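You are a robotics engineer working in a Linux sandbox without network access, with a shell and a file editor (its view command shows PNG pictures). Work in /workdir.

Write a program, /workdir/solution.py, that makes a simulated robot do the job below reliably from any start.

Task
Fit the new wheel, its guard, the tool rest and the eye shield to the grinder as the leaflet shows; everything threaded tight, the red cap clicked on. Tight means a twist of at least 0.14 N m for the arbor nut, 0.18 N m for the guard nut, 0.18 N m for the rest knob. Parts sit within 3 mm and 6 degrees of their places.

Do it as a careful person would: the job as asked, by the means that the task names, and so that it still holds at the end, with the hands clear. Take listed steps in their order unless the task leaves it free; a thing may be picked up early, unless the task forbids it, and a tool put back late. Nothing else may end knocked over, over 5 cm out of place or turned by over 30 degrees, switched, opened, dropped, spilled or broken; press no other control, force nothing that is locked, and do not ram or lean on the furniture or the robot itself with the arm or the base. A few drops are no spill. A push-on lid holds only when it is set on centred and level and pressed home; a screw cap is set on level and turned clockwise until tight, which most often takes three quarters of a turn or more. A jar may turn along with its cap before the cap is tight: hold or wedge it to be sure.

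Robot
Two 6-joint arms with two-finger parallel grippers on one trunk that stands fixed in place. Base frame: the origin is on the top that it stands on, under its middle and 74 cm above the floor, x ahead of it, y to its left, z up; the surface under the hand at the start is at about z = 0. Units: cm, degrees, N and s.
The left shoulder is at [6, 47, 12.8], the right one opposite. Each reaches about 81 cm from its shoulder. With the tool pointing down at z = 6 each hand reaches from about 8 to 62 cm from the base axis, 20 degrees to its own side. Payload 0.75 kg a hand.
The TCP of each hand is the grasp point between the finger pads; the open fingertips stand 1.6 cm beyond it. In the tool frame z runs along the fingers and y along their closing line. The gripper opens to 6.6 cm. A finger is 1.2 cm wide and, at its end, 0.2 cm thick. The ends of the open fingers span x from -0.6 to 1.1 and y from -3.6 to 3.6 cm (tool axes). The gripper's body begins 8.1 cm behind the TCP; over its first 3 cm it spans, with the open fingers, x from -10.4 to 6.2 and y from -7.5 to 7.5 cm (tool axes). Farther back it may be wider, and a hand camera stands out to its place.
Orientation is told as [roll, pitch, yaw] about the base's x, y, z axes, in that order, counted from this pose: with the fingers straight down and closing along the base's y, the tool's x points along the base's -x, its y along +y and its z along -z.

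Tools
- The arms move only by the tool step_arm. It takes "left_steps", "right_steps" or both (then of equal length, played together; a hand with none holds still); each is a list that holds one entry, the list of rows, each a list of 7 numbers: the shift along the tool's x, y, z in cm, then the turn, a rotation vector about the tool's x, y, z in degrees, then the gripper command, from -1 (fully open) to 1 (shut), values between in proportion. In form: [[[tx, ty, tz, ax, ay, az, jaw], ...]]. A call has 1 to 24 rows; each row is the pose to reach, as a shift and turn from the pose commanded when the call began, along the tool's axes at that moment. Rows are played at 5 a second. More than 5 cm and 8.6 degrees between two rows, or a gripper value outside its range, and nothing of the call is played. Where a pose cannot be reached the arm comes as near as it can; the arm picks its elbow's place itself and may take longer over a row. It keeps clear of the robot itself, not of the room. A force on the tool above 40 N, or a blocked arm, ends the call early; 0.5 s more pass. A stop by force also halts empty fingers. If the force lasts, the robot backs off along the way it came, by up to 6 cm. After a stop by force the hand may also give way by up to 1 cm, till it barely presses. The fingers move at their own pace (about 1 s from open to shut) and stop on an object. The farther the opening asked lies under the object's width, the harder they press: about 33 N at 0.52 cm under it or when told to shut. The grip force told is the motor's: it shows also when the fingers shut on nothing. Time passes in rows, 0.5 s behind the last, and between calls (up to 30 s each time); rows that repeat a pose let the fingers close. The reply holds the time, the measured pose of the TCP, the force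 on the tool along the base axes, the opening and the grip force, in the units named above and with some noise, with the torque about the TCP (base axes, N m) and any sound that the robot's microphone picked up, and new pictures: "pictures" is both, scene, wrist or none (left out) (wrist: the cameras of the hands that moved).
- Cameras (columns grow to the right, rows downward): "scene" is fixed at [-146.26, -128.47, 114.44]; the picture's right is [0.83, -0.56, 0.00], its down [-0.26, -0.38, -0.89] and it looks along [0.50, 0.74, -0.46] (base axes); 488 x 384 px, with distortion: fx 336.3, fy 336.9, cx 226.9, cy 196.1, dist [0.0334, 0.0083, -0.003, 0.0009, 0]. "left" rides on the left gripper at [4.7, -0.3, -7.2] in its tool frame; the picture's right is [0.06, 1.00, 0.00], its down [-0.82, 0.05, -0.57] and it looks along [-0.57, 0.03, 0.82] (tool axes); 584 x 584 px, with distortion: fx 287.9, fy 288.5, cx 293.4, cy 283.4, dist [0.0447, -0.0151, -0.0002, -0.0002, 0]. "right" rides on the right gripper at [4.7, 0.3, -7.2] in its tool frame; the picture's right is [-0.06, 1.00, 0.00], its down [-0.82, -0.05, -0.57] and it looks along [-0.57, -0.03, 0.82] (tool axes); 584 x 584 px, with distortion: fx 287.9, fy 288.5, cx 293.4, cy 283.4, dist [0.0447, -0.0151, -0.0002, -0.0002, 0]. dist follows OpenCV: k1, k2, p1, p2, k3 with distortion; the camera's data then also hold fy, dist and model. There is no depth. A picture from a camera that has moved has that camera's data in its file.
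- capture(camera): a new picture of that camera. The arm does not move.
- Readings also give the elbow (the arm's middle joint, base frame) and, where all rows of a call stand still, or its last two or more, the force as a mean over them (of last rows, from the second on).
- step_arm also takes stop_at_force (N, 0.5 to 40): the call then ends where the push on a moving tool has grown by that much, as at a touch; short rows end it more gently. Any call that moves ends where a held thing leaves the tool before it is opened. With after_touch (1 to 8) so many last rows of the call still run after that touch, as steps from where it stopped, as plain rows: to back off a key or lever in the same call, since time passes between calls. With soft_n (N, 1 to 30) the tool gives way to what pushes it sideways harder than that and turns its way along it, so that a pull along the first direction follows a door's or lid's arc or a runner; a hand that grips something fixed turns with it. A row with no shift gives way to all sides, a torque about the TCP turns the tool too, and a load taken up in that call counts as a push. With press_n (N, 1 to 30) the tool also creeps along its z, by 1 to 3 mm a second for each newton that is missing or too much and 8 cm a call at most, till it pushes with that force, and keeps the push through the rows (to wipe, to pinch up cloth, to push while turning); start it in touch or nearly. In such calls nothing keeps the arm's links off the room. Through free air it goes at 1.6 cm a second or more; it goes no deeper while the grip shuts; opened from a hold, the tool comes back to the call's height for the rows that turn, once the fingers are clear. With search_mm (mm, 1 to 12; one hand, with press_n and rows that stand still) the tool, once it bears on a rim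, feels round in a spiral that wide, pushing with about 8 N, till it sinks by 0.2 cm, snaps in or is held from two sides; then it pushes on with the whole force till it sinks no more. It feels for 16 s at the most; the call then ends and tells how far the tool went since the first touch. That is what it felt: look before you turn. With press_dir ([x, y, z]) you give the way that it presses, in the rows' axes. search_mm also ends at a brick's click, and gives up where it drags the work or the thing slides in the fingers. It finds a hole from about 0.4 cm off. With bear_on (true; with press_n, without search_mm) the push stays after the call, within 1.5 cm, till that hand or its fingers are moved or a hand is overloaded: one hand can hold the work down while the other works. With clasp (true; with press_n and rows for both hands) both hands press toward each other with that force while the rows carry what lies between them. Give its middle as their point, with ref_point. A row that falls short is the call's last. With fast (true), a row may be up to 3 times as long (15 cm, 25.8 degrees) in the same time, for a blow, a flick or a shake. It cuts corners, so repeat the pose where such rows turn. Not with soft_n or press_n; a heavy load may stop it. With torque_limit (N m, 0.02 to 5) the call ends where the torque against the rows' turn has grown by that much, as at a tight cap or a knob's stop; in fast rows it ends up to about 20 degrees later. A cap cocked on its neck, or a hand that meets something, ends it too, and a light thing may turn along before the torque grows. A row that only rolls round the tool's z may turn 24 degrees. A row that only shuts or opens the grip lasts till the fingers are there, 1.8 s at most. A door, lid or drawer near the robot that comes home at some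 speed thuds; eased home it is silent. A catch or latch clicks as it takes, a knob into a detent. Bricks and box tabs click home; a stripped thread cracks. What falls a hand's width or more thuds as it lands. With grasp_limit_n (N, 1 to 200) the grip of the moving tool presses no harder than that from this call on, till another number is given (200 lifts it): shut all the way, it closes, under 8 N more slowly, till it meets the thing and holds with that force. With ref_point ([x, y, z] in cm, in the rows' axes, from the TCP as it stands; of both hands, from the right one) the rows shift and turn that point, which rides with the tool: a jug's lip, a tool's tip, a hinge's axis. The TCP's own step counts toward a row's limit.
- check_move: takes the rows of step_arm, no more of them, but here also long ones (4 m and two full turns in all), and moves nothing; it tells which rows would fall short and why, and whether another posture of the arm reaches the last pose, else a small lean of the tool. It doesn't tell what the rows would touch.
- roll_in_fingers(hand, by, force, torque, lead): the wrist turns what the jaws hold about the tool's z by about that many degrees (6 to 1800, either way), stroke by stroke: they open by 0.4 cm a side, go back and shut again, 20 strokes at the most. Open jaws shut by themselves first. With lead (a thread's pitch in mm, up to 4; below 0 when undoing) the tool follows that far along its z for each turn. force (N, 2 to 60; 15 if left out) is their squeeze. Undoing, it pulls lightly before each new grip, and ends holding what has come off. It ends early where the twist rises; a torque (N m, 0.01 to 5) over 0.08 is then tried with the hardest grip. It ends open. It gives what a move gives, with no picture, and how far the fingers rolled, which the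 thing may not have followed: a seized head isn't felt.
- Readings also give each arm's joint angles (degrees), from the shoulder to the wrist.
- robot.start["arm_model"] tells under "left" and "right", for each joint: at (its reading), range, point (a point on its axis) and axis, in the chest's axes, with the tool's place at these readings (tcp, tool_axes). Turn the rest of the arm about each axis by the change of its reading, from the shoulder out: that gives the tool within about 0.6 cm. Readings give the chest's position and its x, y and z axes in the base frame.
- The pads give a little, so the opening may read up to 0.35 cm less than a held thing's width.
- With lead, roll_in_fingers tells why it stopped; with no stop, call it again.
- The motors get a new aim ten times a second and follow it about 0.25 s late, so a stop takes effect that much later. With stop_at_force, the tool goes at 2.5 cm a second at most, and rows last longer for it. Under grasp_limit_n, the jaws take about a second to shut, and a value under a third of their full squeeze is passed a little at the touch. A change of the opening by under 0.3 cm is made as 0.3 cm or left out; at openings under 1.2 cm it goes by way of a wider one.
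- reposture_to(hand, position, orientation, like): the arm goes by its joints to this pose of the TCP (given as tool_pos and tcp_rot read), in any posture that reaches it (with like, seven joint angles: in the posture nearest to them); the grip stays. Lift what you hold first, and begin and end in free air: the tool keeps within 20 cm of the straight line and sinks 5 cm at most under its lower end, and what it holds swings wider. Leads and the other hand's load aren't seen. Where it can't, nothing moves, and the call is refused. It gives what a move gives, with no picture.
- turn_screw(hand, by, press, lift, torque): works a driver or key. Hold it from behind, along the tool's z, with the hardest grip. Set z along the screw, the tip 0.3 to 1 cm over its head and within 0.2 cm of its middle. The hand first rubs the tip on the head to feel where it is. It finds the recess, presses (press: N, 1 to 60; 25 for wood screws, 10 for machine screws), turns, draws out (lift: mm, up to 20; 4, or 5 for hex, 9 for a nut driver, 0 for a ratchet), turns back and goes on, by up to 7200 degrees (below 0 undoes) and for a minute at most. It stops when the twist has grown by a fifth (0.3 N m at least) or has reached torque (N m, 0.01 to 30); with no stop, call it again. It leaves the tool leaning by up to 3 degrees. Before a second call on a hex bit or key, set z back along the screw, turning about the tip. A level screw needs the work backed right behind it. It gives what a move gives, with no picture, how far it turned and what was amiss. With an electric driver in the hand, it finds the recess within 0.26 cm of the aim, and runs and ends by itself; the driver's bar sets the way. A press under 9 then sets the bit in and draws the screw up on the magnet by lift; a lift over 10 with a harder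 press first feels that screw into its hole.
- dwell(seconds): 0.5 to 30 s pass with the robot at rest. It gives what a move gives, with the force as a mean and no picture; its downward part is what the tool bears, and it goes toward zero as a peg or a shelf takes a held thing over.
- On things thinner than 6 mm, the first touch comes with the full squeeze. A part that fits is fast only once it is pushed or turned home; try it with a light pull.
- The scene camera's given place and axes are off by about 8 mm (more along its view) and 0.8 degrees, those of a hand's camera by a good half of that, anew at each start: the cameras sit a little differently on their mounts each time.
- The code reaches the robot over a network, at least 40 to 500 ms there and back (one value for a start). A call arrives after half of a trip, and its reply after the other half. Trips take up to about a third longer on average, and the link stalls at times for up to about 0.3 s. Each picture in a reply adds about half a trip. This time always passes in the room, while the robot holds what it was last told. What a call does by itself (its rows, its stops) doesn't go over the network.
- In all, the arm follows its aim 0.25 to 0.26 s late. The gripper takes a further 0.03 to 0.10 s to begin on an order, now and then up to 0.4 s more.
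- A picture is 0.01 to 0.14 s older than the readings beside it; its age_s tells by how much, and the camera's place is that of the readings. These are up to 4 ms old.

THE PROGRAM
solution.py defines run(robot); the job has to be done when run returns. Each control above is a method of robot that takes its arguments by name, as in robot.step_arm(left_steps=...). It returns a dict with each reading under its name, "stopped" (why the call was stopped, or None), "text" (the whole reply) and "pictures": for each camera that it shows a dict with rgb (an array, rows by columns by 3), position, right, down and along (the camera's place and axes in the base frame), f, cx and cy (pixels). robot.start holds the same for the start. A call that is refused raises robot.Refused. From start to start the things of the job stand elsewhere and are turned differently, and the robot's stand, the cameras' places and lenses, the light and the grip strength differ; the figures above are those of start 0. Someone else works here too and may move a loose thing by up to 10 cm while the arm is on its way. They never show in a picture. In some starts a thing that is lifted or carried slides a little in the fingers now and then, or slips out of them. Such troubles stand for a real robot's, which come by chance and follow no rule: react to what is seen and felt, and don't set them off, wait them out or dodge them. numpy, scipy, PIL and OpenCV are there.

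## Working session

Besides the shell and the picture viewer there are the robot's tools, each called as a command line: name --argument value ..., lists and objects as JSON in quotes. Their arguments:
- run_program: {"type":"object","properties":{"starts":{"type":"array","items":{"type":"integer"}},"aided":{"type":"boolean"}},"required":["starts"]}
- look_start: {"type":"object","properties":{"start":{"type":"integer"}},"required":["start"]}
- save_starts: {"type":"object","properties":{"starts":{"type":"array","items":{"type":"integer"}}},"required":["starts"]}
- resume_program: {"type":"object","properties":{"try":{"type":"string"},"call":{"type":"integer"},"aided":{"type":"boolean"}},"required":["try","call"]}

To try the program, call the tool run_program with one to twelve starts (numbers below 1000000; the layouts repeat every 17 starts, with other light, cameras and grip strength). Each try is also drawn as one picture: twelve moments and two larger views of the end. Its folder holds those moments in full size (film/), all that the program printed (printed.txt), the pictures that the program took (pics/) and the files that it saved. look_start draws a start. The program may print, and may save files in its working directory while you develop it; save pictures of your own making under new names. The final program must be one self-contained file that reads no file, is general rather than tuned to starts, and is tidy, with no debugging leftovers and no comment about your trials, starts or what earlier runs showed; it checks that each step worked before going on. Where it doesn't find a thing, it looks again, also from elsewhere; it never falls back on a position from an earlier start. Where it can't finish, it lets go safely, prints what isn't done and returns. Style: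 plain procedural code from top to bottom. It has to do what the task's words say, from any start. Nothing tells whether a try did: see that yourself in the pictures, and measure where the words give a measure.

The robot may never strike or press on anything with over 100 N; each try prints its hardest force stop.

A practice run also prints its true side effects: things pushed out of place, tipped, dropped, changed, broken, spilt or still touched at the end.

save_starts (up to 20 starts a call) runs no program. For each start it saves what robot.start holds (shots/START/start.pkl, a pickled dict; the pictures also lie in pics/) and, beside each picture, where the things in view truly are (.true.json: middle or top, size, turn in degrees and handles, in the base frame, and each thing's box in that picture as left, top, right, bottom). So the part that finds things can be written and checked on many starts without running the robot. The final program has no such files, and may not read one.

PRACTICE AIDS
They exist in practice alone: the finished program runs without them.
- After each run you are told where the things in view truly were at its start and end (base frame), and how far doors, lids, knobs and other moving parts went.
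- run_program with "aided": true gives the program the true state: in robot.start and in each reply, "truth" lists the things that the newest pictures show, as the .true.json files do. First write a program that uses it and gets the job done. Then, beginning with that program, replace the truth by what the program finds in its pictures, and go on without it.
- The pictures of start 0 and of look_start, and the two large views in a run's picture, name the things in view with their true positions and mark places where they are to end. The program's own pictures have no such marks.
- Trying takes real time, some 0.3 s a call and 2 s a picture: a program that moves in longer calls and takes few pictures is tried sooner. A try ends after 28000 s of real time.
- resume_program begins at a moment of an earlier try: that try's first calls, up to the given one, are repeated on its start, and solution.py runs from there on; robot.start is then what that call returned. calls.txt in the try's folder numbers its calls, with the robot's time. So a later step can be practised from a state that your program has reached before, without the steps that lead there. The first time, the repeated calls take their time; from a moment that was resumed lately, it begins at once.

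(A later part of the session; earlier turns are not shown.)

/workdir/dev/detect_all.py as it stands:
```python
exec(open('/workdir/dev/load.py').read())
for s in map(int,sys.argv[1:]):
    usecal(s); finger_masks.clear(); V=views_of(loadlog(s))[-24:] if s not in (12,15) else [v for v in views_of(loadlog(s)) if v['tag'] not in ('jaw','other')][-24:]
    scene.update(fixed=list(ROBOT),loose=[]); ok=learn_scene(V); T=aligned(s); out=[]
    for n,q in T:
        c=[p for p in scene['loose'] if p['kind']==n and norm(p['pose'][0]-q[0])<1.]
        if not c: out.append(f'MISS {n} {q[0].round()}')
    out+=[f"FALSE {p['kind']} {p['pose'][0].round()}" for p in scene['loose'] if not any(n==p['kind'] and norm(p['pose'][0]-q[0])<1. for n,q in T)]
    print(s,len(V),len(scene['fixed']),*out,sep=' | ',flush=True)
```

```bash
cd /workdir; cat src/s2c_models* src/s5_find*
```

```text
# ----------------------------------------------------------------------------- shapes of the grinder and its parts
# The grinder's frame lies on the table under the shaft. A part's frame lies at the foot of its main hole,
# turned as the part sits on the grinder.

PLATE, STUD_TIP, SHAFT_TIP, POST_TIP = 12.6, 18.4, 18., 19.05
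STUD_ANGLES = (0., 115., -115.)
STUDS = [tuple(turned((8.1, 0.), angle)) for angle in STUD_ANGLES]
POST, REST_SCREW, REST_PIN = (-7.8, 6.25), (-9.4, -5.4), (-9.4, -3.)


def square(half, x=0., y=0.):
    return rectangle(x - half, x + half, y - half, y + half)


def pin(radius, at, bottom, top):
    return prism(circle(radius, *at), bottom, top - .13), prism(circle(radius - .11, *at), top - .03, top)


def grinder_model():
    rest_arm = np.vstack([(-3.5, .99), circle(.5, -10.3, -1.66, 107., 180.), circle(.5, -10.3, -6.45, 180., 270.), (-8.38, -6.95), (-2.5, -3.66)])
    solids = [prism(circle(5.), 10.55, PLATE, circle(1.82)), prism(circle(4.9), 10.55, 12., seen=False),
              prism(lug(141.3, 3., 3.39, 10., 1.), 11.77, PLATE), prism(rest_arm, 11.77, PLATE),
              prism(square(.4, *POST), PLATE, 18.2), *pin(.27, POST, 18.2, POST_TIP),
              *pin(.3, REST_SCREW, PLATE, 14.1), *pin(.3, REST_PIN, PLATE, 13.5),
              prism(circle(.75), 12., 13.8), *pin(.6, (0., 0.), 13.8, SHAFT_TIP),
              prism(rectangle(-5.1, 5.1, -8.8, -7.85), 1.5, 11.15), prism(rectangle(-4.4, 3.2, -8., -3.), 4.8, 10., seen=False),
              prism(circle(4.7), 4.8, 10.55, seen=False), prism(rectangle(-6., 6., -5., 6.1), 1.5, 4.8), prism(rectangle(-6.8, 6.8, -9.2, 7.1), 0., 1.5)]
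    for angle, stud in zip(STUD_ANGLES, STUDS):
        solids += [prism(lug(angle, 3., 3.29, 8.1, 1.), 11.77, PLATE), *pin(.3, stud, PLATE, STUD_TIP)]
    return model(*solids)


def guard_plate(bottom, top, *holes):
    disc = np.vstack([circle(7.1, 0., 0., -140., 130.), circle(3.6, 0., 0., 130., 220.)])
    return [prism(disc, bottom, top, *holes)] + [prism(lug(angle, 6., 2.75, 8.1, 1.09), bottom, top, circle(.38, *stud))
                                                 for angle, stud in zip(STUD_ANGLES, STUDS)]


def knob_outline(radius):
    angles = np.radians(np.arange(32) * 11.25)
    return np.c_[np.cos(angles), np.sin(angles)] * (radius + .15 * np.cos(4 * angles))[:, None]


GRINDER = grinder_model()
SHAPES = {
    'grinder': GRINDER,
    'leaflet': model(prism(rectangle(0., 6., -21.1, 21.1), 0., .7)),
    'bearing': model(ring(3.5, 1.58, 0., 1.1), ring(3.05, 2.07, 1.1, 1.11)),
    'guard back': model(*guard_plate(0., .3, circle(1.93)), ring(4.75, 3.87, .3, 1.3)),
    'collar': model(ring(2.5, 1.73, 0., 1.)),
    'flange': model(ring(4.4, 1.36, 0., .67), ring(1.5, 1.36, .67, .8), prism(circle(1.1), .67, .8, circle(.72), seen=False)),
    'bush': model(ring(2.48, 1.3, .08, 1.43)),
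    'wheel': model(ring(12.5, 2.58, 0., 1.6), ring(6.3, 2.58, 1.6, 1.61)),
    'arbor nut': model(ring(2.92, 1.3, 0., 1.2)),
    'sleeve': model(ring(1.3, .7, 0., 4.5)),
    'hood': model(*guard_plate(4.5, 4.8), prism(circle(2.2), 4.8, 6.1),
                  prism(np.vstack([circle(7.1, 0., 0., -140., 130.), circle(6.85, 0., 0., 130., -140.)]), 0., 4.5)),
    'guard nut': model(ring(2.58, .63, .75, 1.6), ring(1.3, .63, 0., .75)),
    'tool rest': model(prism(rectangle(-1.4, 1.4, -1.5, 3.75), 0., .7, circle(.36), circle(.36, 0., 2.4)),
                       prism(rectangle(-1.4, 2.87, 3.75, 4.22), .1, 5.2)),
    'knob': model(prism(knob_outline(1.37), 1.57, 2.27), prism(knob_outline(1.17), 2.48, 2.5), ring(1.8, .62, 0., 1.57), ring(1.06, .62, -.01, 0.)),
    'spark guard': model(prism([(-1.1, 1.1), (-1.1, -1.), (2.2, -2.55), (2.55, -2.2), (1., 1.1)], 0., .8, square(.45)),
                         prism(turned(rectangle(1.45, 3.45, -.14, .14), -45.), .8, 4.2)),
    'eye shield': model(prism(square(.85), 0., 4.8, square(.45)), prism(turned(rectangle(1.04, 7.22, -.15, .15), -140.), 0., 4.8)),
    'cap': model(prism(circle(.85), 0., 1.27, circle(.3), rounded=True), prism(circle(.77), 1.35, 1.36)),
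    'block': model(prism(circle(3.6), 0., .5), prism(circle(2.2), .5, 3.)),
    'peg board': model(prism(rectangle(-1.8, 1.8, -6., 6.), 0., 1.2), *[prism(circle(.24, 0., y), 1.2, 2.8) for y in (-4.2, 0., 4.2)]),
}
LEAFLET = model(prism(rectangle(0., 30.2, -21.1, 21.1), -.1, 0.), prism(rectangle(0., 30.2, -21.1, 21.1), -9., -.2, seen=False))
LEAFLET_FOOT = model(prism(rectangle(0., 20., -21.1, 21.1), 0., .6, seen=False))
LEAFLET_LEAN = np.array([0., 0., .5]), rot_y(-60.2)
ARM_FOOT = model(prism(turned(circle(11.4)[::8], 22.5), 0., 2.2, seen=False), prism(circle(7.), 2.2, 17., seen=False),
                 prism(rectangle(-19., 0., -6., 6.), 0., 8., seen=False))
ROBOT = [(model(prism(circle(5.2), 0., 60., seen=False)), upright(0., 0.)), (ARM_FOOT, upright(5.6, 47.)), (ARM_FOOT, upright(5.6, -47.))]


# ----------------------------------------------------------------------------- finding things

# Tones are red-blue and green-purple balances, counted from the table's: the two middles, then their spreads.
TONES = {'grey': (-.3, -.035, .14, .05), 'pale blue': (-.6, 0., .1, .045), 'blue': (-1., -.1, .3, .09), 'yellow': (.65, .27, .35, .11),
         'orange': (.75, -.22, .3, .07), 'red': (.5, -.38, .25, .09), 'pink': (.15, -.22, .3, .1), 'wood': (.28, .03, .09, .04),
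         'deep yellow': (1.35, .56, .35, .13), 'deep red': (.95, -.5, .3, .09), 'paper': (-.15, -.02, .12, .05)}
# For each kind: its tones, how often its outline repeats in a turn (0: round), and the height at which it shows best.
LOOKS = {'grinder': (('grey',), 1, 12.5), 'leaflet': (('paper',), 1, .5), 'wheel': (('grey', 'red'), 0, 1.5),
         'hood': (('pale blue',), 1, 4.7), 'guard back': (('pale blue',), 1, .25), 'peg board': (('wood',), 2, 1.),
         'tool rest': (('orange',), 1, .5), 'eye shield': (('blue',), 1, 4.), 'cap': (('red', 'deep red'), 0, 1.),
         'bush': (('yellow', 'deep yellow'), 0, 1.35), 'guard nut': (('yellow',), 0, 1.4), 'bearing': (('grey', 'pink'), 0, 1.),
         'flange': (('grey',), 0, .6), 'spark guard': (('grey',), 1, .7), 'knob': (('grey',), 4, 2.2),
         'arbor nut': (('grey',), 0, 1.), 'collar': (('grey',), 0, .9), 'sleeve': (('grey',), 0, 4.45), 'block': (('wood',), 0, 2.9)}
STANDS = {'wheel': (3., 0.), 'sleeve': (0., 1.2)}
WIDE = ('wheel', 'hood', 'guard back')
FOUND, LEVEL = .5, 8.
BENCH_LOW, BENCH_HIGH, MAP_STEP = np.array([-6., -84.]), np.array([76., 62.]), .2
table_tone, finger_masks = {}, {}


def balance(colours):
    level = np.log(colours.astype(np.float32) + 6)
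    return np.stack([level[..., 0] - level[..., 2], level[..., 1] - (level[..., 0] + level[..., 2]) / 2], -1)


def likeness(view, colours, tones):
    """How much colours have one of the tones, and not the table's, from 0 to 1."""
    off = balance(colours) - table_tone[view['hand']]
    apart = np.min([(((off - np.float32(TONES[tone][:2])) / np.float32(TONES[tone][2:])) ** 2).sum(-1) for tone in tones], 0)
    return np.exp(-.25 * apart ** 2) * (1 - np.exp(-.25 * ((off / np.float32([.1, .05])) ** 2).sum(-1) ** 2))


def clear_pixels(view, things=()):
    """Mask of the pixels that show neither the hand's fingers nor any of the things."""
    rows, columns = view['rgb'].shape[:2]
    key = view['hand'], round(view['opening'], 1)
    if key not in finger_masks:
        rays = local_rays(view, level_grid((1.5, 1.5), (columns, rows), 4, 0.)[..., :2])
        free = ~behind_fingers(view, view['pose'][0] + 30 * rays @ view['pose'][1].T, .2)
        finger_masks[key] = free.reshape(-1, len(np.arange(1.5, columns, 4))).astype(np.uint8)
    mask = cv2.resize(finger_masks[key], (columns, rows), interpolation=cv2.INTER_NEAREST)
    for shape, (origin, axes) in things:
        for solid in shape['solids']:
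            bottom, top = np.split(project(view, origin + corners_of(solid) @ axes.T), 2)
            if min(bottom.min(), top.min()) > -900:
                for polygon in [bottom, top, *np.stack([bottom, top, np.roll(top, 1, 0), np.roll(bottom, 1, 0)], 1)]:
                    cv2.fillPoly(mask, [np.round(polygon).astype(np.int32)], 0)
    return cv2.erode(mask, np.ones((3, 3), np.uint8))


def learn_table_tone(views):
    for hand in HANDS:
        colours = []
        for view in (view for view in views if view['hand'] == hand):
            pixels = project(view, level_grid((8., -55.), (52., 60.), 1., 0.))
            colours.append(sample(view['rgb'], pixels)[sample(clear_pixels(view), pixels, cv2.INTER_NEAREST) > 0])
        tones = balance(np.vstack(colours))
        counts, edges = np.histogram(tones[:, 0], np.arange(-.5, 1.5, .02))
        commonest = edges[np.convolve(counts, np.ones(5), 'same').argmax()]
        table_tone[hand] = np.median(tones[np.abs(tones[:, 0] - commonest) < .08], 0)


def tone_map(views, masks, tones, height, low, high):
    """For each cell of a level plane, how much it has the tones in the views that see it, and the weight of those views."""
    grid = level_grid(low, high, MAP_STEP, height)
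    total, weight = np.zeros(grid.shape[:2], np.float32), np.zeros(grid.shape[:2], np.float32)
    for view, mask in zip(views, masks):
        eye = view['pose'][0]
        first, last = [np.clip((eye[:2] + reach - low) / MAP_STEP, 0, grid.shape[1::-1]).astype(int) for reach in (-46, 46)]
        window = slice(first[1], last[1]), slice(first[0], last[0])
        if grid[window].size and eye[2] > height + 3:
            coarse = level_grid(*(low + MAP_STEP * (np.array([first, last + 3]) + 1.5)), 4 * MAP_STEP, height)
            pixels = cv2.resize(project(view, coarse).astype(np.float32), None, fx=4, fy=4)[:last[1] - first[1], :last[0] - first[0]]
            seen = sample(mask, pixels, cv2.INTER_NEAREST) > 0
            near = (900 / ((grid[window][seen] - np.float32(eye)) ** 2).sum(-1)) ** 1.5
            total[window][seen] += near * likeness(view, sample(view['rgb'], pixels)[seen], tones)
            weight[window][seen] += near
    return total, weight


def footprint(kind, rest):
    """A height at which a part shows well when it rests in a pose, and the outlines (each with its holes) that it has there."""
    solids, height = SHAPES[kind]['solids'], LOOKS[kind][2]
    if lean_of(rest) < LEVEL:
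        return rest[0][2] + height, [solid['loops'] for solid in solids if solid['low'][2] <= height <= solid['high'][2]]
    corners = [rest[0] + corners_of(solid) @ rest[1].T for solid in solids[:1 if kind == 'eye shield' else None]]
    return np.vstack(corners)[:, 2].mean() + .3, [[points[ConvexHull(points[:, :2]).vertices, :2]] for points in corners]


def stencils_of(outlines, yaw, size):
    """What the outlines fill, and a band around them, as square stencils for the maps."""
    stencils = np.zeros((2, 8 * size + 4, 8 * size + 4), np.uint8)
    for loops in outlines:
        loops = [np.round(turned(loop, yaw) / MAP_STEP * 4 + 4 * size + 1.5).astype(np.int32) for loop in loops]
        cv2.fillPoly(stencils[0], loops, 255)
        cv2.fillPoly(stencils[1], loops[:1], 255)
    inside, whole = [cv2.resize(stencil, (2 * size + 1, 2 * size + 1), interpolation=cv2.INTER_AREA).astype(np.float32) for stencil in stencils]
    around = cv2.dilate(whole, cv2.getStructuringElement(cv2.MORPH_ELLIPSE, (9, 9))) - whole
    return inside / inside.sum(), around / around.sum()


def is_aslant(pose):
    return LEVEL < lean_of(pose) < 180. - LEVEL


def proposals(views, masks, kind, rest, low, high, count):
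    """Poses in which the tone map looks like the kind, resting in some way; the likeliest first."""
    (tones, repeats, _), (height, outlines) = LOOKS[kind], footprint(kind, rest)
    size = math.ceil(max(np.linalg.norm(loops[0], axis=1).max() for loops in outlines) / MAP_STEP) + 5
    total, weight = tone_map(views, masks, tones, height, low, high)
    found, chosen = [], []
    for yaw in np.arange(0., 360., 20.) if is_aslant(rest) else np.arange(0., 360. / repeats, 10.) if 0 < repeats < 3 else (0.,):
        within, without = [cv2.filter2D(total, -1, stencil, borderType=cv2.BORDER_CONSTANT)
                           / (cv2.filter2D(weight, -1, stencil, borderType=cv2.BORDER_CONSTANT) + .1) for stencil in stencils_of(outlines, yaw, size)]
        score = within - .8 * without
        rows, columns = np.nonzero((score >= cv2.dilate(score, np.ones((7, 7), np.uint8))) & (score > .12))
        found += [(score[row, column], *(low + MAP_STEP * np.array([column, row])), yaw) for row, column in zip(rows, columns)]
    for _, x, y, yaw in sorted(found, reverse=True):
        if len(chosen) < count and all(math.hypot(x - other[0], y - other[1]) > 1. or abs(wrap(yaw - other[2])) > 15 for other in chosen):
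            chosen.append((x, y, yaw))
    return [compose(upright(x, y, 0., yaw), rest) for x, y, yaw in chosen]


def best_views(views, thing, others, count):
    """The views that show most of the thing, and largest."""
    shape, (origin, axes) = thing
    points = origin + shape['edges'][::len(shape['edges']) // 24, :3] @ axes.T
    worth = []
    for view in views:
        shown = in_picture(view, project(view, points))
        if shown.any():
            shown[shown] = ~behind_fingers(view, points[shown]) & ~hidden_by(others, points[shown], view['pose'][0])
        worth.append(shown.mean() ** 2 / norm(origin - view['pose'][0]) if shown.mean() > .25 else 0.)
    return [views[i] for i in np.argsort(worth)[::-1][:count] if worth[i] > 0]


def starting_turns(kind, pose):
    """The pose; for the knob, whose turn a rough look doesn't tell, three turns of it."""
    return [(pose[0], pose[1] @ rot_z(angle)) for angle in ((0., -30., 30.) if kind == 'knob' else (0.,))]


def fit_standing(views, kind, pose, others, reach=.5):
    """Fits a thing that has only shifted and turned on the table since it was at pose. Returns its pose and how well its edges agree."""
    shape, turns, fits = SHAPES[kind], LOOKS[kind][1] > 0 or is_aslant(pose), []
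    radius = np.abs(shape['edges'][:, :3 if is_aslant(pose) else 2]).max()
    steps = step_grid((reach, .1), (reach, .1), None, None, None, (6. + 20. / radius, 6. / radius) if turns else None)
    for start in starting_turns(kind, pose):
        fit = search(sights_of(views, [(shape, start)], others, 4.), start, steps)
        fits.append(refine(sights_of(views, [(shape, fit)], others), fit, [.3, .3, 0, 0, 0, 5. * turns], (2.5, 1.5))[:2])
    fit, agreement = max(fits, key=lambda entry: entry[1])
    if kind == 'knob':
        fit = fit[0], fit[1] @ rot_z(-90. * round(yaw_of(compose(invert(pose), fit)) / 90))
    return fit, agreement


def find_leaflet(views, masks, others):
    """The pose of the leaflet's leaning board, or None."""
    found = [(.3, None)]
    for foot in proposals(views, masks, 'leaflet', upright(0., 0.), BENCH_LOW, BENCH_HIGH, 40):
        if foot[0][0] > 25 and abs(yaw_of(foot)) < 50 and len(found) < 8:
            pose = compose(foot, LEAFLET_LEAN)
            near = best_views(views, (LEAFLET, pose), others, 6)
            for steps, blur in ((step_grid((2.5, .5), (4., .5), None, None, None, (7., 1.4)), 3.), (step_grid((.6, .15), (.6, .15), None, None, None, (1.6, .4)), 1.)):
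                pose = search(sights_of(near, [(LEAFLET, pose)], others, 12.), pose, steps, blur)
            found.append(refine(sights_of(near, [(LEAFLET, pose)], others, 8.), pose, [.5, .5, .2, 0, .3, 2.])[1::-1])
    return max(found, key=lambda entry: entry[0])[1]


def tone_share(views, kind, pose, others):
    """How much of what lies just within the thing's outline has its tone."""
    shape, shares = SHAPES[kind], []
    for view in views:
        points, _ = visible_edges(view, [(shape, pose)], others, 5.)
        if len(points) > 3:
            middle = pose[0] + pose[1] @ np.r_[0., 0., (shape['low'][2] + shape['high'][2]) / 2]
            inward = middle - points
            pixels = project(view, points + inward * np.minimum(.25 / np.linalg.norm(inward, axis=1), .5)[:, None])
            shares.append(likeness(view, sample(view['rgb'], pixels[None])[0], LOOKS[kind][0]))
    return float(np.concatenate(shares).mean()) if shares else 0.


def overlap(kind, pose, others, depth=.5):
    shape = SHAPES[kind]
    return distance_to(others, pose[0] + shape['edges'][::7, :3] @ pose[1].T).min() < -depth or any(
        norm((pose[0] - origin)[:2]) < 1. and abs(pose[0][2] - origin[2]) < 2. for _, (origin, _) in others)


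def doubt(views, kind, pose, others):
    return min(1., tone_share(views, kind, pose, others) / .3)


def candidates(views, masks, kind, others, low, high, count):
    """Fits of the kind, standing upright, at its likeliest places: (score, kind, pose)."""
    found = []
    for stand in STANDS.get(kind, (0.,)):
        for pose in proposals(views, masks, kind, upright(0., 0., stand), low, high, 22 if kind == 'eye shield' else count):
            near = best_views(views, (SHAPES[kind], pose), others, 4)
            if near:
                pose, agreement = fit_standing(near, kind, pose, others)
                found.append((agreement * doubt(near, kind, pose, others) * (1 - .15 * (len(near) < min(2, len(views)))), kind, pose))
    return found


def find_parts(views, wanted, others):
    """Looks for the wanted kinds (one entry a piece) among the other things. Returns the parts that it found."""
    parts, others = [], list(others)
    for group in (WIDE, tuple(LOOKS)[5:]):
        masks = [clear_pixels(view, others) for view in views]
        found = [entry for kind in group if kind in wanted for entry in candidates(views, masks, kind, others, BENCH_LOW, BENCH_HIGH, wanted.count(kind) + 7)]
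        for score, kind, pose in sorted(found, key=lambda entry: -entry[0]):
            if score > FOUND and sum(part['kind'] == kind for part in parts) < wanted.count(kind) and not overlap(kind, pose, others):
                parts.append({'kind': kind, 'pose': pose})
                others.append((SHAPES[kind], pose))
                if kind == 'wheel' and pose[0][2] > 1:
                    parts.append({'kind': 'block', 'pose': upright(*pose[0][:2])})
                    others.append((SHAPES['block'], parts[-1]['pose']))
    return parts
```

```bash
cd /workdir; export OMP_NUM_THREADS=1; time (python dev/detect_all.py 0 1 2 3 4 5 6 7 8 > /tmp/d1.txt 2>&1 & python dev/detect_all.py 9 10 11 12 13 14 15 16 > /tmp/d2.txt 2>&1; wait); cat /tmp/d1.txt /tmp/d2.txt
```

```text
0 | 24 | 6
1 | 24 | 6 | FALSE block [49. 13.  0.]
2 | 24 | 6
3 | 24 | 6
4 | 24 | 6
5 | 24 | 6
6 | 24 | 6
7 | 24 | 6 | FALSE peg board [ 32. -34.  -0.]
8 | 24 | 6
9 | 24 | 6
10 | 24 | 6
11 | 24 | 6
12 | 24 | 6
13 | 24 | 6 | FALSE cap [15. 19. -0.]
14 | 24 | 6
15 | 24 | 6
16 | 24 | 6
real	5m57.320s
user	11m7.341s
sys	0m4.806s
```

run_program --starts '[12,13,14,15,16,0,11,1,3,4,7,8]' --aided true

```text
start 12: the program ran to its end; ended at 2010 s after 655 calls; force stops 0; side effects: none; picture: runs/020_start12/film.png
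truly, at the start (base frame, cm): motor bearing middle [3.1, 31.0, 0.6], turned -67.0 degrees; guard back middle [42.2, 27.9, 0.7], turned 94.0 degrees; shaft collar middle [18.7, 35.3, 0.5], turned 80.0 degrees; wheel flange middle [29.0, 34.4, 0.4], turned 139.0 degrees; wheel flange middle [4.8, 13.1, 0.4], turned 156.0 degrees; new grinding wheel middle [38.3, 44.3, 3.8], turned -78.0 degrees; guard sleeve middle [40.9, -39.3, 2.3], turned 7.0 degrees; guard sleeve middle [43.0, -29.8, 2.3], turned -74.0 degrees; guard hood middle [34.2, -15.2, 3.1], turned -100.0 degrees; tool rest middle [17.3, 0.7, 2.6], turned -3.0 degrees; spark guard middle [8.8, 4.4, 2.1], turned -145.0 degrees; eye shield middle [27.6, 20.0, 2.4], turned 55.0 degrees; guard nut middle [22.0, -13.3, 0.8], turned 146.0 degrees; guard nut middle [26.0, -33.1, 0.8], turned 52.0 degrees; guard nut middle [31.5, -46.9, 0.8], turned -73.0 degrees; rest knob middle [25.3, 8.3, 1.3], turned 124.0 degrees
truly, at the end (base frame, cm): guard back middle [37.2, 3.0, 13.2], turned -90.0 degrees; new grinding wheel middle [35.3, 2.9, 15.5], turned -68.0 degrees; guard sleeve middle [31.9, 10.4, 15.0], turned 95.0 degrees; guard sleeve middle [31.9, -4.3, 15.0], turned 55.0 degrees; guard hood middle [37.2, 3.0, 15.9], turned -90.0 degrees; tool rest middle [26.6, -1.0, 15.1], turned -88.0 degrees; spark guard middle [28.2, 8.5, 14.6], turned -90.0 degrees; eye shield middle [25.2, 7.3, 15.7], turned -90.0 degrees; guard nut middle [31.9, -4.3, 18.4], turned -168.0 degrees; guard nut middle [31.9, 10.3, 18.4], turned -21.0 degrees; rest knob middle [25.9, -2.4, 14.5], turned 121.0 degrees; post cap middle [27.5, 9.2, 18.8], turned -60.0 degrees; peg board middle [31.8, -34.5, 1.4], turned -90.0 degrees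; wheel block middle [38.3, 44.3, 1.5], turned -78.0 degrees; wheel end leaflet middle [59.0, -29.5, 13.3], turned -87.0 degrees; swivel head middle [35.0, 74.4, 3.3], turned -90.0 degrees
All parts are fitted.

start 13: the program ran to its end; ended at 2254 s after 637 calls; force stops 0; side effects: none; picture: runs/020_start13/film.png
truly, at the start (base frame, cm): motor bearing middle [29.1, 33.0, 0.6], turned -54.0 degrees; guard back middle [47.2, 19.7, 0.7], turned -31.0 degrees; shaft collar middle [25.5, -6.0, 0.5], turned 132.0 degrees; wheel flange middle [9.1, 27.1, 0.4], turned -61.0 degrees; wheel flange middle [17.0, 10.6, 0.4], turned -165.0 degrees; wheel bush middle [21.9, 4.9, 0.8], turned -173.0 degrees; new grinding wheel middle [36.0, 42.3, 3.8], turned -110.0 degrees; guard sleeve middle [14.1, -33.7, 2.3], turned -119.0 degrees; guard sleeve middle [23.4, -42.8, 2.3], turned 167.0 degrees; guard sleeve middle [41.6, -33.4, 2.3], turned 50.0 degrees; guard hood middle [28.4, -17.2, 3.1], turned -177.0 degrees; tool rest middle [24.6, -30.9, 2.6], turned 51.0 degrees; spark guard middle [13.5, -10.5, 2.1], turned -69.0 degrees; eye shield middle [23.4, 24.1, 2.4], turned -136.0 degrees; guard nut middle [26.6, 5.8, 0.8], turned 18.0 degrees; guard nut middle [22.8, 0.3, 0.8], turned -78.0 degrees
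truly, at the end (base frame, cm): guard back middle [37.2, 3.0, 13.2], turned -90.0 degrees; new grinding wheel middle [35.3, 3.1, 15.5], turned -158.0 degrees; guard sleeve middle [31.9, -4.4, 15.0], turned 51.0 degrees; guard sleeve middle [31.9, 10.4, 15.0], turned 105.0 degrees; guard hood middle [37.2, 3.0, 15.9], turned -90.0 degrees; tool rest middle [26.6, -1.0, 15.1], turned -89.0 degrees; spark guard middle [28.2, 8.5, 14.6], turned -89.0 degrees; eye shield middle [25.1, 7.3, 15.7], turned -90.0 degrees; guard nut middle [31.9, -4.3, 18.4], turned -177.0 degrees; guard nut middle [43.4, 3.0, 18.4], turned -94.0 degrees; guard nut middle [31.9, 10.4, 18.4], turned 23.0 degrees; rest knob middle [25.9, -2.4, 14.5], turned 51.0 degrees; post cap middle [27.5, 9.2, 18.8], turned -55.0 degrees; wheel block middle [36.0, 42.3, 1.5], turned -110.0 degrees; peg board middle [31.8, -34.5, 1.4], turned -90.0 degrees; swivel head middle [35.0, 74.5, 3.3], turned -90.0 degrees
All parts are fitted.

start 14: the program ran to its end; ended at 2563 s after 754 calls; force stops 0; side effects: none; picture: runs/020_start14/film.png
truly, at the start (base frame, cm): motor bearing middle [25.0, -3.5, 0.6], turned 2.0 degrees; guard back middle [49.2, 11.6, 0.7], turned 44.0 degrees; wheel flange middle [13.4, 14.5, 0.4], turned -111.0 degrees; wheel flange middle [30.2, 44.8, 0.4], turned -124.0 degrees; new grinding wheel middle [43.8, 32.7, 3.8], turned -113.0 degrees; guard sleeve middle [27.9, -27.1, 2.3], turned -148.0 degrees; guard sleeve middle [23.0, -43.5, 2.3], turned 90.0 degrees; guard sleeve middle [29.0, -35.3, 2.3], turned -76.0 degrees; guard hood middle [40.3, -24.7, 3.1], turned -92.0 degrees; tool rest middle [26.8, -57.2, 2.6], turned 56.0 degrees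; spark guard middle [23.7, -21.6, 2.1], turned -134.0 degrees; eye shield middle [26.4, 31.0, 2.4], turned 22.0 degrees; rest knob middle [37.8, -39.1, 1.3], turned 52.0 degrees; post cap middle [34.3, 5.7, 0.7], turned 171.0 degrees; wheel end leaflet middle [59.3, -35.2, 13.3], turned -89.0 degrees; peg board middle [31.8, -44.5, 1.4], turned -90.0 degrees
truly, at the end (base frame, cm): guard back middle [37.1, -7.0, 13.2], turned -90.0 degrees; new grinding wheel middle [35.2, -7.0, 15.5], turned 174.0 degrees; guard sleeve middle [31.9, -14.4, 15.0], turned 148.0 degrees; guard sleeve middle [31.9, 0.4, 15.0], turned -4.0 degrees; guard hood middle [37.2, -7.0, 15.9], turned -90.0 degrees; tool rest middle [26.7, -11.0, 15.1], turned -89.0 degrees; spark guard middle [28.2, -1.5, 14.6], turned -90.0 degrees; eye shield middle [25.1, -2.7, 15.7], turned -90.0 degrees; guard nut middle [31.9, 0.3, 18.4], turned 117.0 degrees; rest knob middle [25.9, -12.4, 14.5], turned 140.0 degrees; post cap middle [27.5, -0.8, 18.8], turned -81.0 degrees; peg board middle [31.8, -44.5, 1.4], turned -90.0 degrees; swivel head middle [35.0, 64.4, 3.3], turned -90.0 degrees; wheel block middle [43.8, 32.6, 1.5], turned -113.0 degrees; fork side middle [23.3, 74.7, 0.4], turned -90.0 degrees; wheel end leaflet middle [59.3, -35.2, 13.3], turned -89.0 degrees
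All parts are fitted.

start 15: the program ran to its end; ended at 2025 s after 664 calls; force stops 0; side effects: none; picture: runs/020_start15/film.png
truly, at the start (base frame, cm): motor bearing middle [35.7, 25.2, 0.6], turned 110.0 degrees; guard back middle [52.6, 18.9, 0.7], turned -158.0 degrees; shaft collar middle [22.1, -13.6, 0.5], turned 162.0 degrees; wheel bush middle [34.5, 12.1, 0.8], turned 178.0 degrees; new grinding wheel middle [28.1, 27.3, 3.8], turned -92.0 degrees; guard sleeve middle [20.8, -7.3, 2.3], turned 105.0 degrees; guard sleeve middle [36.6, -49.1, 2.3], turned -153.0 degrees; guard sleeve middle [44.8, -35.2, 2.3], turned -93.0 degrees; guard hood middle [44.1, -20.4, 3.1], turned -90.0 degrees; tool rest middle [46.8, -46.9, 2.6], turned 66.0 degrees; spark guard middle [16.1, -8.4, 2.1], turned 104.0 degrees; eye shield middle [3.5, 19.5, 2.4], turned -94.0 degrees; guard nut middle [28.5, -37.3, 0.8], turned 20.0 degrees; rest knob middle [26.8, -5.5, 1.3], turned -19.0 degrees; post cap middle [51.3, 41.8, 0.7], turned 123.0 degrees; peg board middle [36.8, -39.5, 1.4], turned -90.0 degrees
truly, at the end (base frame, cm): guard back middle [42.1, -2.1, 13.2], turned -90.0 degrees; new grinding wheel middle [40.2, -2.0, 15.5], turned -140.0 degrees; guard sleeve middle [36.8, 5.3, 15.0], turned 140.0 degrees; guard sleeve middle [36.9, -9.3, 15.0], turned -109.0 degrees; guard sleeve middle [48.4, -2.0, 15.0], turned -141.0 degrees; guard hood middle [42.2, -1.9, 15.9], turned -90.0 degrees; tool rest middle [31.6, -6.0, 15.1], turned -90.0 degrees; spark guard middle [33.2, 3.5, 14.6], turned -90.0 degrees; eye shield middle [30.2, 2.3, 15.7], turned -90.0 degrees; guard nut middle [36.9, -9.3, 18.4], turned -75.0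 degrees; guard nut middle [36.9, 5.4, 18.4], turned 101.0 degrees; post cap middle [32.5, 4.2, 18.8], turned 63.0 degrees; peg board middle [36.8, -39.5, 1.4], turned -90.0 degrees; wheel block middle [28.1, 27.4, 1.5], turned -92.0 degrees; swivel head middle [40.0, 69.5, 3.3], turned -90.0 degrees
All parts are fitted.

start 16: the program ran to its end; ended at 2223 s after 702 calls; force stops 0; side effects: none; picture: runs/020_start16/film.png
truly, at the start (base frame, cm): guard back middle [56.2, 12.6, 0.7], turned -89.0 degrees; shaft collar middle [28.3, -11.3, 0.5], turned 50.0 degrees; wheel flange middle [26.7, 39.1, 0.4], turned -97.0 degrees; new grinding wheel middle [36.2, 35.1, 3.8], turned -85.0 degrees; guard sleeve middle [48.1, -9.4, 2.3], turned 84.0 degrees; guard sleeve middle [36.3, -47.1, 2.3], turned -40.0 degrees; guard sleeve middle [18.2, -33.1, 2.3], turned -78.0 degrees; guard hood middle [45.2, -21.9, 3.1], turned -89.0 degrees; tool rest middle [6.7, -28.6, 2.6], turned 5.0 degrees; spark guard middle [25.8, -3.6, 2.1], turned -82.0 degrees; eye shield middle [21.6, 30.6, 2.4], turned -41.0 degrees; arbor nut middle [28.4, 19.3, 0.6], turned -65.0 degrees; guard nut middle [23.5, -29.0, 0.8], turned -111.0 degrees; guard nut middle [31.2, 7.4, 0.8], turned 50.0 degrees; guard nut middle [33.6, -23.5, 0.8], turned 14.0 degrees; rest knob middle [43.5, -39.3, 1.3], turned -4.0 degrees
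truly, at the end (base frame, cm): guard back middle [42.1, -2.0, 13.2], turned -90.0 degrees; wheel flange middle [40.3, -2.0, 16.7], turned -35.0 degrees; new grinding wheel middle [40.3, -2.0, 15.5], turned -146.0 degrees; guard sleeve middle [36.9, -9.3, 15.0], turned 38.0 degrees; guard sleeve middle [48.4, -2.0, 15.0], turned -68.0 degrees; guard sleeve middle [36.8, 5.3, 15.0], turned -175.0 degrees; guard hood middle [42.2, -2.0, 15.9], turned -90.0 degrees; tool rest middle [31.7, -6.1, 15.1], turned -90.0 degrees; spark guard middle [33.2, 3.5, 14.6], turned -88.0 degrees; eye shield middle [30.1, 2.3, 15.7], turned -90.0 degrees; guard nut middle [48.4, -2.0, 18.4], turned -134.0 degrees; guard nut middle [36.9, -9.3, 18.4], turned 168.0 degrees; guard nut middle [36.9, 5.3, 18.4], turned 40.0 degrees; rest knob middle [30.9, -7.4, 14.5], turned 50.0 degrees; post cap middle [32.5, 4.2, 18.8], turned 77.0 degrees; wheel block middle [36.3, 35.1, 1.5], turned -85.0 degrees
All parts are fitted.

start 0: the program ran to its end; ended at 2452 s after 696 calls; force stops 0; side effects: none; picture: runs/020_start0/film.png
truly, at the start (base frame, cm): guard back middle [43.6, 15.4, 0.7], turned -164.0 degrees; shaft collar middle [40.6, 32.4, 0.5], turned -14.0 degrees; wheel flange middle [62.2, 29.7, 0.4], turned -133.0 degrees; wheel flange middle [26.5, -2.1, 0.4], turned -116.0 degrees; wheel bush middle [29.3, -15.0, 0.8], turned 111.0 degrees; new grinding wheel middle [25.9, 23.5, 3.8], turned -127.0 degrees; guard sleeve middle [14.5, -16.2, 2.3], turned -147.0 degrees; guard sleeve middle [41.0, -34.6, 2.3], turned 60.0 degrees; guard sleeve middle [19.5, -25.2, 2.3], turned -26.0 degrees; guard hood middle [45.0, -22.1, 3.1], turned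 -91.0 degrees; tool rest middle [22.8, -15.1, 2.6], turned -92.0 degrees; spark guard middle [42.5, -40.0, 2.1], turned 72.0 degrees; eye shield middle [26.7, 44.2, 2.4], turned 16.0 degrees; arbor nut middle [49.9, 1.3, 0.6], turned -168.0 degrees; guard nut middle [27.8, -22.1, 0.8], turned 156.0 degrees; guard nut middle [26.2, 5.5, 0.8], turned -110.0 degrees
truly, at the end (base frame, cm): guard back middle [42.1, -1.9, 13.2], turned -90.0 degrees; new grinding wheel middle [40.3, -2.0, 15.5], turned 170.0 degrees; guard sleeve middle [48.4, -1.9, 15.0], turned 115.0 degrees; guard hood middle [42.2, -1.9, 15.9], turned -90.0 degrees; tool rest middle [31.7, -6.0, 15.1], turned -89.0 degrees; spark guard middle [33.2, 3.6, 14.6], turned -90.0 degrees; eye shield middle [30.1, 2.3, 15.7], turned -91.0 degrees; peg board middle [36.8, -39.5, 1.4], turned -90.0 degrees; wheel block middle [26.0, 23.4, 1.5], turned -127.0 degrees; swivel head middle [40.0, 69.5, 3.3], turned -90.0 degrees
Not done: block may be out of place.

start 11: the program ran to its end; ended at 2303 s after 704 calls; force stops 0; side effects: none; picture: runs/020_start11/film.png
truly, at the start (base frame, cm): motor bearing middle [9.9, -14.7, 0.6], turned 80.0 degrees; guard back middle [39.3, 15.7, 0.7], turned -83.0 degrees; wheel flange middle [23.1, 26.1, 0.4], turned -36.0 degrees; wheel flange middle [11.7, 35.5, 0.4], turned 152.0 degrees; new grinding wheel middle [33.2, 31.6, 3.8], turned -124.0 degrees; guard sleeve middle [33.3, -55.7, 2.3], turned 42.0 degrees; guard sleeve middle [40.8, -49.6, 2.3], turned -80.0 degrees; guard sleeve middle [43.0, -43.7, 2.3], turned -37.0 degrees; guard hood middle [40.7, -28.5, 3.1], turned -90.0 degrees; tool rest middle [20.9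, -37.4, 2.6], turned -81.0 degrees; spark guard middle [23.4, -52.4, 2.1], turned 165.0 degrees; eye shield middle [-0.3, 12.7, 2.4], turned -121.0 degrees; post cap middle [20.2, 34.2, 0.7], turned 85.0 degrees; peg board middle [37.0, -44.7, 1.4], turned -79.0 degrees; wheel end leaflet middle [59.0, -35.2, 13.3], turned -90.0 degrees; wheel block middle [33.2, 31.6, 1.5], turned -124.0 degrees
truly, at the end (base frame, cm): guard back middle [37.1, -7.1, 13.2], turned -90.0 degrees; new grinding wheel middle [35.4, -7.0, 15.5], turned -171.0 degrees; guard sleeve middle [31.9, 0.4, 15.0], turned -18.0 degrees; guard sleeve middle [43.5, -6.9, 15.0], turned 29.0 degrees; guard hood middle [37.1, -7.0, 15.9], turned -90.0 degrees; tool rest middle [26.7, -11.0, 15.1], turned -92.0 degrees; spark guard middle [28.2, -1.5, 14.6], turned -89.0 degrees; eye shield middle [25.1, -2.7, 15.7], turned -91.0 degrees; guard nut middle [31.9, 0.4, 18.4], turned 176.0 degrees; guard nut middle [43.4, -7.0, 18.4], turned -18.0 degrees; guard nut middle [31.9, -14.3, 18.4], turned -131.0 degrees; rest knob middle [25.9, -12.4, 14.5], turned 11.0 degrees; post cap middle [27.5, -0.8, 18.8], turned -82.0 degrees; peg board middle [37.0, -44.7, 1.4], turned -79.0 degrees; wheel block middle [33.2, 31.6, 1.5], turned -124.0 degrees; swivel head middle [35.0, 64.5, 3.3], turned -90.0 degrees
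All parts are fitted.

start 1: the program ran to its end; ended at 2547 s after 757 calls; force stops 0; side effects: none; picture: runs/020_start1/film.png
truly, at the start (base frame, cm): guard back middle [54.8, -9.0, 0.7], turned 126.0 degrees; wheel flange middle [34.3, 15.6, 0.4], turned -145.0 degrees; wheel bush middle [23.3, -20.7, 0.8], turned 78.0 degrees; new grinding wheel middle [49.3, 13.2, 3.8], turned -113.0 degrees; guard sleeve middle [43.5, -71.1, 2.3], turned -9.0 degrees; guard sleeve middle [20.7, -56.3, 2.3], turned -179.0 degrees; guard sleeve middle [28.2, -45.9, 2.3], turned 173.0 degrees; guard hood middle [45.7, -43.5, 3.1], turned -90.0 degrees; spark guard middle [29.9, -62.3, 2.1], turned 146.0 degrees; eye shield middle [17.7, -12.7, 2.4], turned -26.0 degrees; arbor nut middle [25.2, -32.6, 0.6], turned -69.0 degrees; guard nut middle [32.9, -43.2, 0.8], turned -89.0 degrees; guard nut middle [12.4, -64.0, 0.8], turned 16.0 degrees; rest knob middle [20.9, -38.5, 1.3], turned 129.0 degrees; swivel head middle [40.0, 49.5, 3.3], turned -90.0 degrees; peg board middle [36.8, -59.5, 1.4], turned -90.0 degrees
truly, at the end (base frame, cm): guard back middle [42.2, -21.9, 13.2], turned -90.0 degrees; wheel flange middle [40.3, -22.0, 16.7], turned 170.0 degrees; new grinding wheel middle [40.3, -21.9, 15.5], turned -159.0 degrees; guard sleeve middle [36.9, -14.6, 15.0], turned 13.0 degrees; guard sleeve middle [36.9, -29.3, 15.0], turned -158.0 degrees; guard sleeve middle [48.4, -21.9, 15.0], turned 116.0 degrees; guard hood middle [42.2, -22.0, 15.9], turned -90.0 degrees; tool rest middle [31.7, -26.0, 15.1], turned -92.0 degrees; spark guard middle [33.3, -16.4, 14.6], turned -89.0 degrees; eye shield middle [30.2, -17.7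, 15.7], turned -91.0 degrees; guard nut middle [36.9, -14.6, 18.4], turned -9.0 degrees; guard nut middle [48.4, -22.0, 18.4], turned 9.0 degrees; guard nut middle [36.9, -29.3, 18.4], turned 134.0 degrees; rest knob middle [30.9, -27.4, 14.5], turned -80.0 degrees; post cap middle [32.5, -15.8, 18.8], turned 104.0 degrees; swivel head middle [40.0, 49.5, 3.3], turned -90.0 degrees
All parts are fitted.

start 3: the program ran to its end; ended at 2238 s after 716 calls; force stops 0; side effects: none; picture: runs/020_start3/film.png
truly, at the start (base frame, cm): motor bearing middle [16.4, 9.9, 0.6], turned -94.0 degrees; guard back middle [40.7, 17.5, 0.7], turned -125.0 degrees; wheel flange middle [23.7, 16.8, 0.4], turned 15.0 degrees; wheel flange middle [4.1, 15.4, 0.4], turned 25.0 degrees; new grinding wheel middle [52.1, 36.1, 3.8], turned -102.0 degrees; guard sleeve middle [23.7, -36.9, 2.3], turned 81.0 degrees; guard sleeve middle [39.4, -45.9, 3.5], turned 52.0 degrees; guard sleeve middle [33.9, -48.0, 2.3], turned -64.0 degrees; guard hood middle [44.9, -23.0, 3.1], turned -89.0 degrees; tool rest middle [25.7, -21.7, 2.6], turned 107.0 degrees; spark guard middle [27.4, -51.9, 2.1], turned -154.0 degrees; eye shield middle [20.8, 33.0, 2.4], turned 31.0 degrees; guard nut middle [30.7, -13.6, 0.8], turned -11.0 degrees; guard nut middle [31.8, -32.3, 0.8], turned -54.0 degrees; guard nut middle [51.1, -37.3, 0.8], turned 163.0 degrees; peg board middle [40.4, -40.6, 1.4], turned -109.0 degrees
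truly, at the end (base frame, cm): guard back middle [42.1, -2.0, 13.2], turned -90.0 degrees; new grinding wheel middle [40.3, -2.0, 15.5], turned 105.0 degrees; guard sleeve middle [36.9, 5.4, 15.0], turned 93.0 degrees; guard sleeve middle [48.4, -2.0, 15.0], turned -109.0 degrees; guard hood middle [42.1, -2.0, 15.9], turned -90.0 degrees; tool rest middle [31.7, -6.0, 15.1], turned -88.0 degrees; spark guard middle [33.2, 3.5, 14.6], turned -90.0 degrees; eye shield middle [30.1, 2.4, 15.7], turned -92.0 degrees; guard nut middle [36.9, -9.3, 18.4], turned 95.0 degrees; guard nut middle [36.9, 5.4, 18.4], turned -33.0 degrees; post cap middle [32.5, 4.2, 18.8], turned -131.0 degrees; peg board middle [40.4, -40.6, 1.4], turned -109.0 degrees; wheel block middle [52.0, 36.2, 1.5], turned -102.0 degrees; swivel head middle [40.0, 69.5, 3.3], turned -90.0 degrees
All parts are fitted.

start 4: the program ran to its end; ended at 743 s after 216 calls; force stops 0; side effects: none; picture: runs/020_start4/film.png
truly, at the start (base frame, cm): motor bearing middle [15.1, -3.0, 0.6], turned 95.0 degrees; guard back middle [55.5, 17.5, 0.7], turned -82.0 degrees; shaft collar middle [27.2, -19.0, 0.5], turned 71.0 degrees; wheel flange middle [37.2, 8.8, 0.4], turned 42.0 degrees; wheel flange middle [29.3, 5.2, 0.4], turned -18.0 degrees; new grinding wheel middle [33.4, 25.6, 3.8], turned -57.0 degrees; guard sleeve middle [32.5, -17.2, 2.3], turned 92.0 degrees; guard sleeve middle [39.8, -50.4, 2.3], turned 16.0 degrees; guard sleeve middle [35.7, -22.1, 2.3], turned -134.0 degrees; guard hood middle [45.7, -23.5, 3.1], turned -90.0 degrees; tool rest middle [25.9, -27.6, 2.6], turned 23.0 degrees; spark guard middle [28.9, -11.7, 2.1], turned -118.0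 degrees; eye shield middle [8.2, 26.7, 2.4], turned 125.0 degrees; arbor nut middle [20.7, 19.1, 0.6], turned -70.0 degrees; guard nut middle [47.1, -35.4, 0.8], turned -138.0 degrees; post cap middle [34.3, -18.7, 0.7], turned -4.0 degrees
truly, at the end (base frame, cm): guard back middle [42.2, -2.0, 13.2], turned -90.0 degrees; wheel flange middle [29.3, 5.2, 0.4], turned -18.0 degrees; new grinding wheel middle [40.2, -2.0, 15.5], turned -100.0 degrees; guard sleeve middle [32.5, -17.2, 2.3], turned 92.0 degrees; guard sleeve middle [39.8, -50.4, 2.3], turned 16.0 degrees; guard hood middle [45.7, -23.5, 3.1], turned -90.0 degrees; tool rest middle [25.9, -27.6, 2.6], turned 23.0 degrees; spark guard middle [28.9, -11.7, 2.1], turned -118.0 degrees; eye shield middle [8.2, 26.7, 2.4], turned 125.0 degrees; arbor nut middle [20.7, 19.1, 0.6], turned -70.0 degrees; guard nut middle [15.5, -33.7, 0.8], turned 103.0 degrees; guard nut middle [47.1, -35.4, 0.8], turned -138.0 degrees; rest knob middle [53.9, -1.8, 1.3], turned 11.0 degrees; peg board middle [36.8, -39.5, 1.4], turned -90.0 degrees; wheel block middle [33.5, 25.5, 1.5], turned -57.0 degrees; swivel head middle [40.0, 69.5, 3.3], turned -90.0 degrees
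Not done: block may be out of place, wheel, flange, arbor nut, sleeve, sleeve, sleeve, hood, guard nut, guard nut, guard nut, tool rest, knob, spark guard, eye shield, cap.

start 7: the program ran to its end; ended at 2073 s after 650 calls; force stops 0; side effects: none; picture: runs/020_start7/film.png
truly, at the start (base frame, cm): motor bearing middle [15.5, 10.3, 0.6], turned -127.0 degrees; guard back middle [46.3, 28.7, 0.7], turned 178.0 degrees; shaft collar middle [23.9, 27.0, 0.5], turned -35.0 degrees; wheel flange middle [15.5, 35.3, 0.4], turned 106.0 degrees; wheel bush middle [51.2, 2.0, 0.8], turned 75.0 degrees; new grinding wheel middle [38.0, 42.6, 3.8], turned -72.0 degrees; guard sleeve middle [23.1, -3.1, 2.3], turned 24.0 degrees; guard sleeve middle [25.3, -45.7, 2.3], turned 22.0 degrees; guard hood middle [37.9, -13.8, 3.1], turned -76.0 degrees; tool rest middle [8.4, -17.4, 2.6], turned -115.0 degrees; spark guard middle [20.0, -39.8, 2.1], turned 64.0 degrees; eye shield middle [23.4, 41.6, 2.4], turned -170.0 degrees; arbor nut middle [22.6, 1.5, 0.6], turned 29.0 degrees; guard nut middle [39.2, -33.7, 0.8], turned -118.0 degrees; guard nut middle [23.1, -21.8, 0.8], turned -21.0 degrees; rest knob middle [8.9, -27.0, 1.3], turned 39.0 degrees
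truly, at the end (base frame, cm): new grinding wheel middle [35.3, 2.9, 15.5], turned -58.0 degrees; guard hood middle [37.2, 3.0, 15.9], turned -90.0 degrees; tool rest middle [26.6, -1.0, 15.1], turned -89.0 degrees; spark guard middle [28.2, 8.5, 14.6], turned -90.0 degrees; eye shield middle [25.1, 7.3, 15.7], turned -90.0 degrees; guard nut middle [31.9, -4.3, 18.4], turned 31.0 degrees; guard nut middle [31.9, 10.3, 18.4], turned 121.0 degrees; rest knob middle [25.9, -2.4, 14.5], turned -84.0 degrees; post cap middle [27.5, 9.2, 18.8], turned 115.0 degrees; wheel block middle [38.0, 42.6, 1.5], turned -72.0 degrees; peg board middle [31.8, -34.5, 1.4], turned -90.0 degrees; swivel head middle [35.0, 74.4, 3.3], turned -90.0 degrees
All parts are fitted.

start 8: the program ran to its end; ended at 2793 s after 811 calls; force stops 0; side effects: none; picture: runs/020_start8/film.png
truly, at the start (base frame, cm): motor bearing middle [26.4, 11.4, 0.6], turned -2.0 degrees; guard back middle [52.5, 13.1, 0.7], turned -1.0 degrees; wheel flange middle [15.0, 16.7, 0.4], turned -46.0 degrees; wheel flange middle [36.3, 15.8, 0.4], turned -177.0 degrees; new grinding wheel middle [45.2, 37.2, 3.8], turned -112.0 degrees; guard sleeve middle [23.3, -36.4, 2.3], turned -104.0 degrees; guard sleeve middle [42.9, -50.3, 2.3], turned 55.0 degrees; guard hood middle [43.0, -21.7, 3.1], turned 99.0 degrees; tool rest middle [26.0, -20.0, 2.6], turned -3.0 degrees; spark guard middle [17.9, -36.0, 2.1], turned 172.0 degrees; eye shield middle [19.6, 7.1, 2.4], turned -167.0 degrees; arbor nut middle [34.1, 25.4, 0.6], turned -33.0 degrees; guard nut middle [22.1, -4.2, 0.8], turned -69.0 degrees; guard nut middle [27.3, -7.8, 0.8], turned 74.0 degrees; rest knob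 middle [49.3, -39.5, 1.3], turned -35.0 degrees; peg board middle [36.8, -39.5, 1.4], turned -90.0 degrees
truly, at the end (base frame, cm): guard back middle [42.1, -2.1, 13.2], turned -90.0 degrees; new grinding wheel middle [40.3, -2.0, 15.5], turned 161.0 degrees; guard sleeve middle [48.3, -2.0, 15.0], turned 117.0 degrees; guard hood middle [42.2, -1.9, 15.9], turned -90.0 degrees; tool rest middle [31.7, -6.0, 15.1], turned -88.0 degrees; eye shield middle [30.2, 2.3, 15.7], turned -90.0 degrees; peg board middle [36.8, -39.5, 1.4], turned -90.0 degrees; wheel block middle [45.1, 43.2, 1.5], turned -124.0 degrees; swivel head middle [40.0, 69.4, 3.3], turned -90.0 degrees
Not done: block may be out of place.
```

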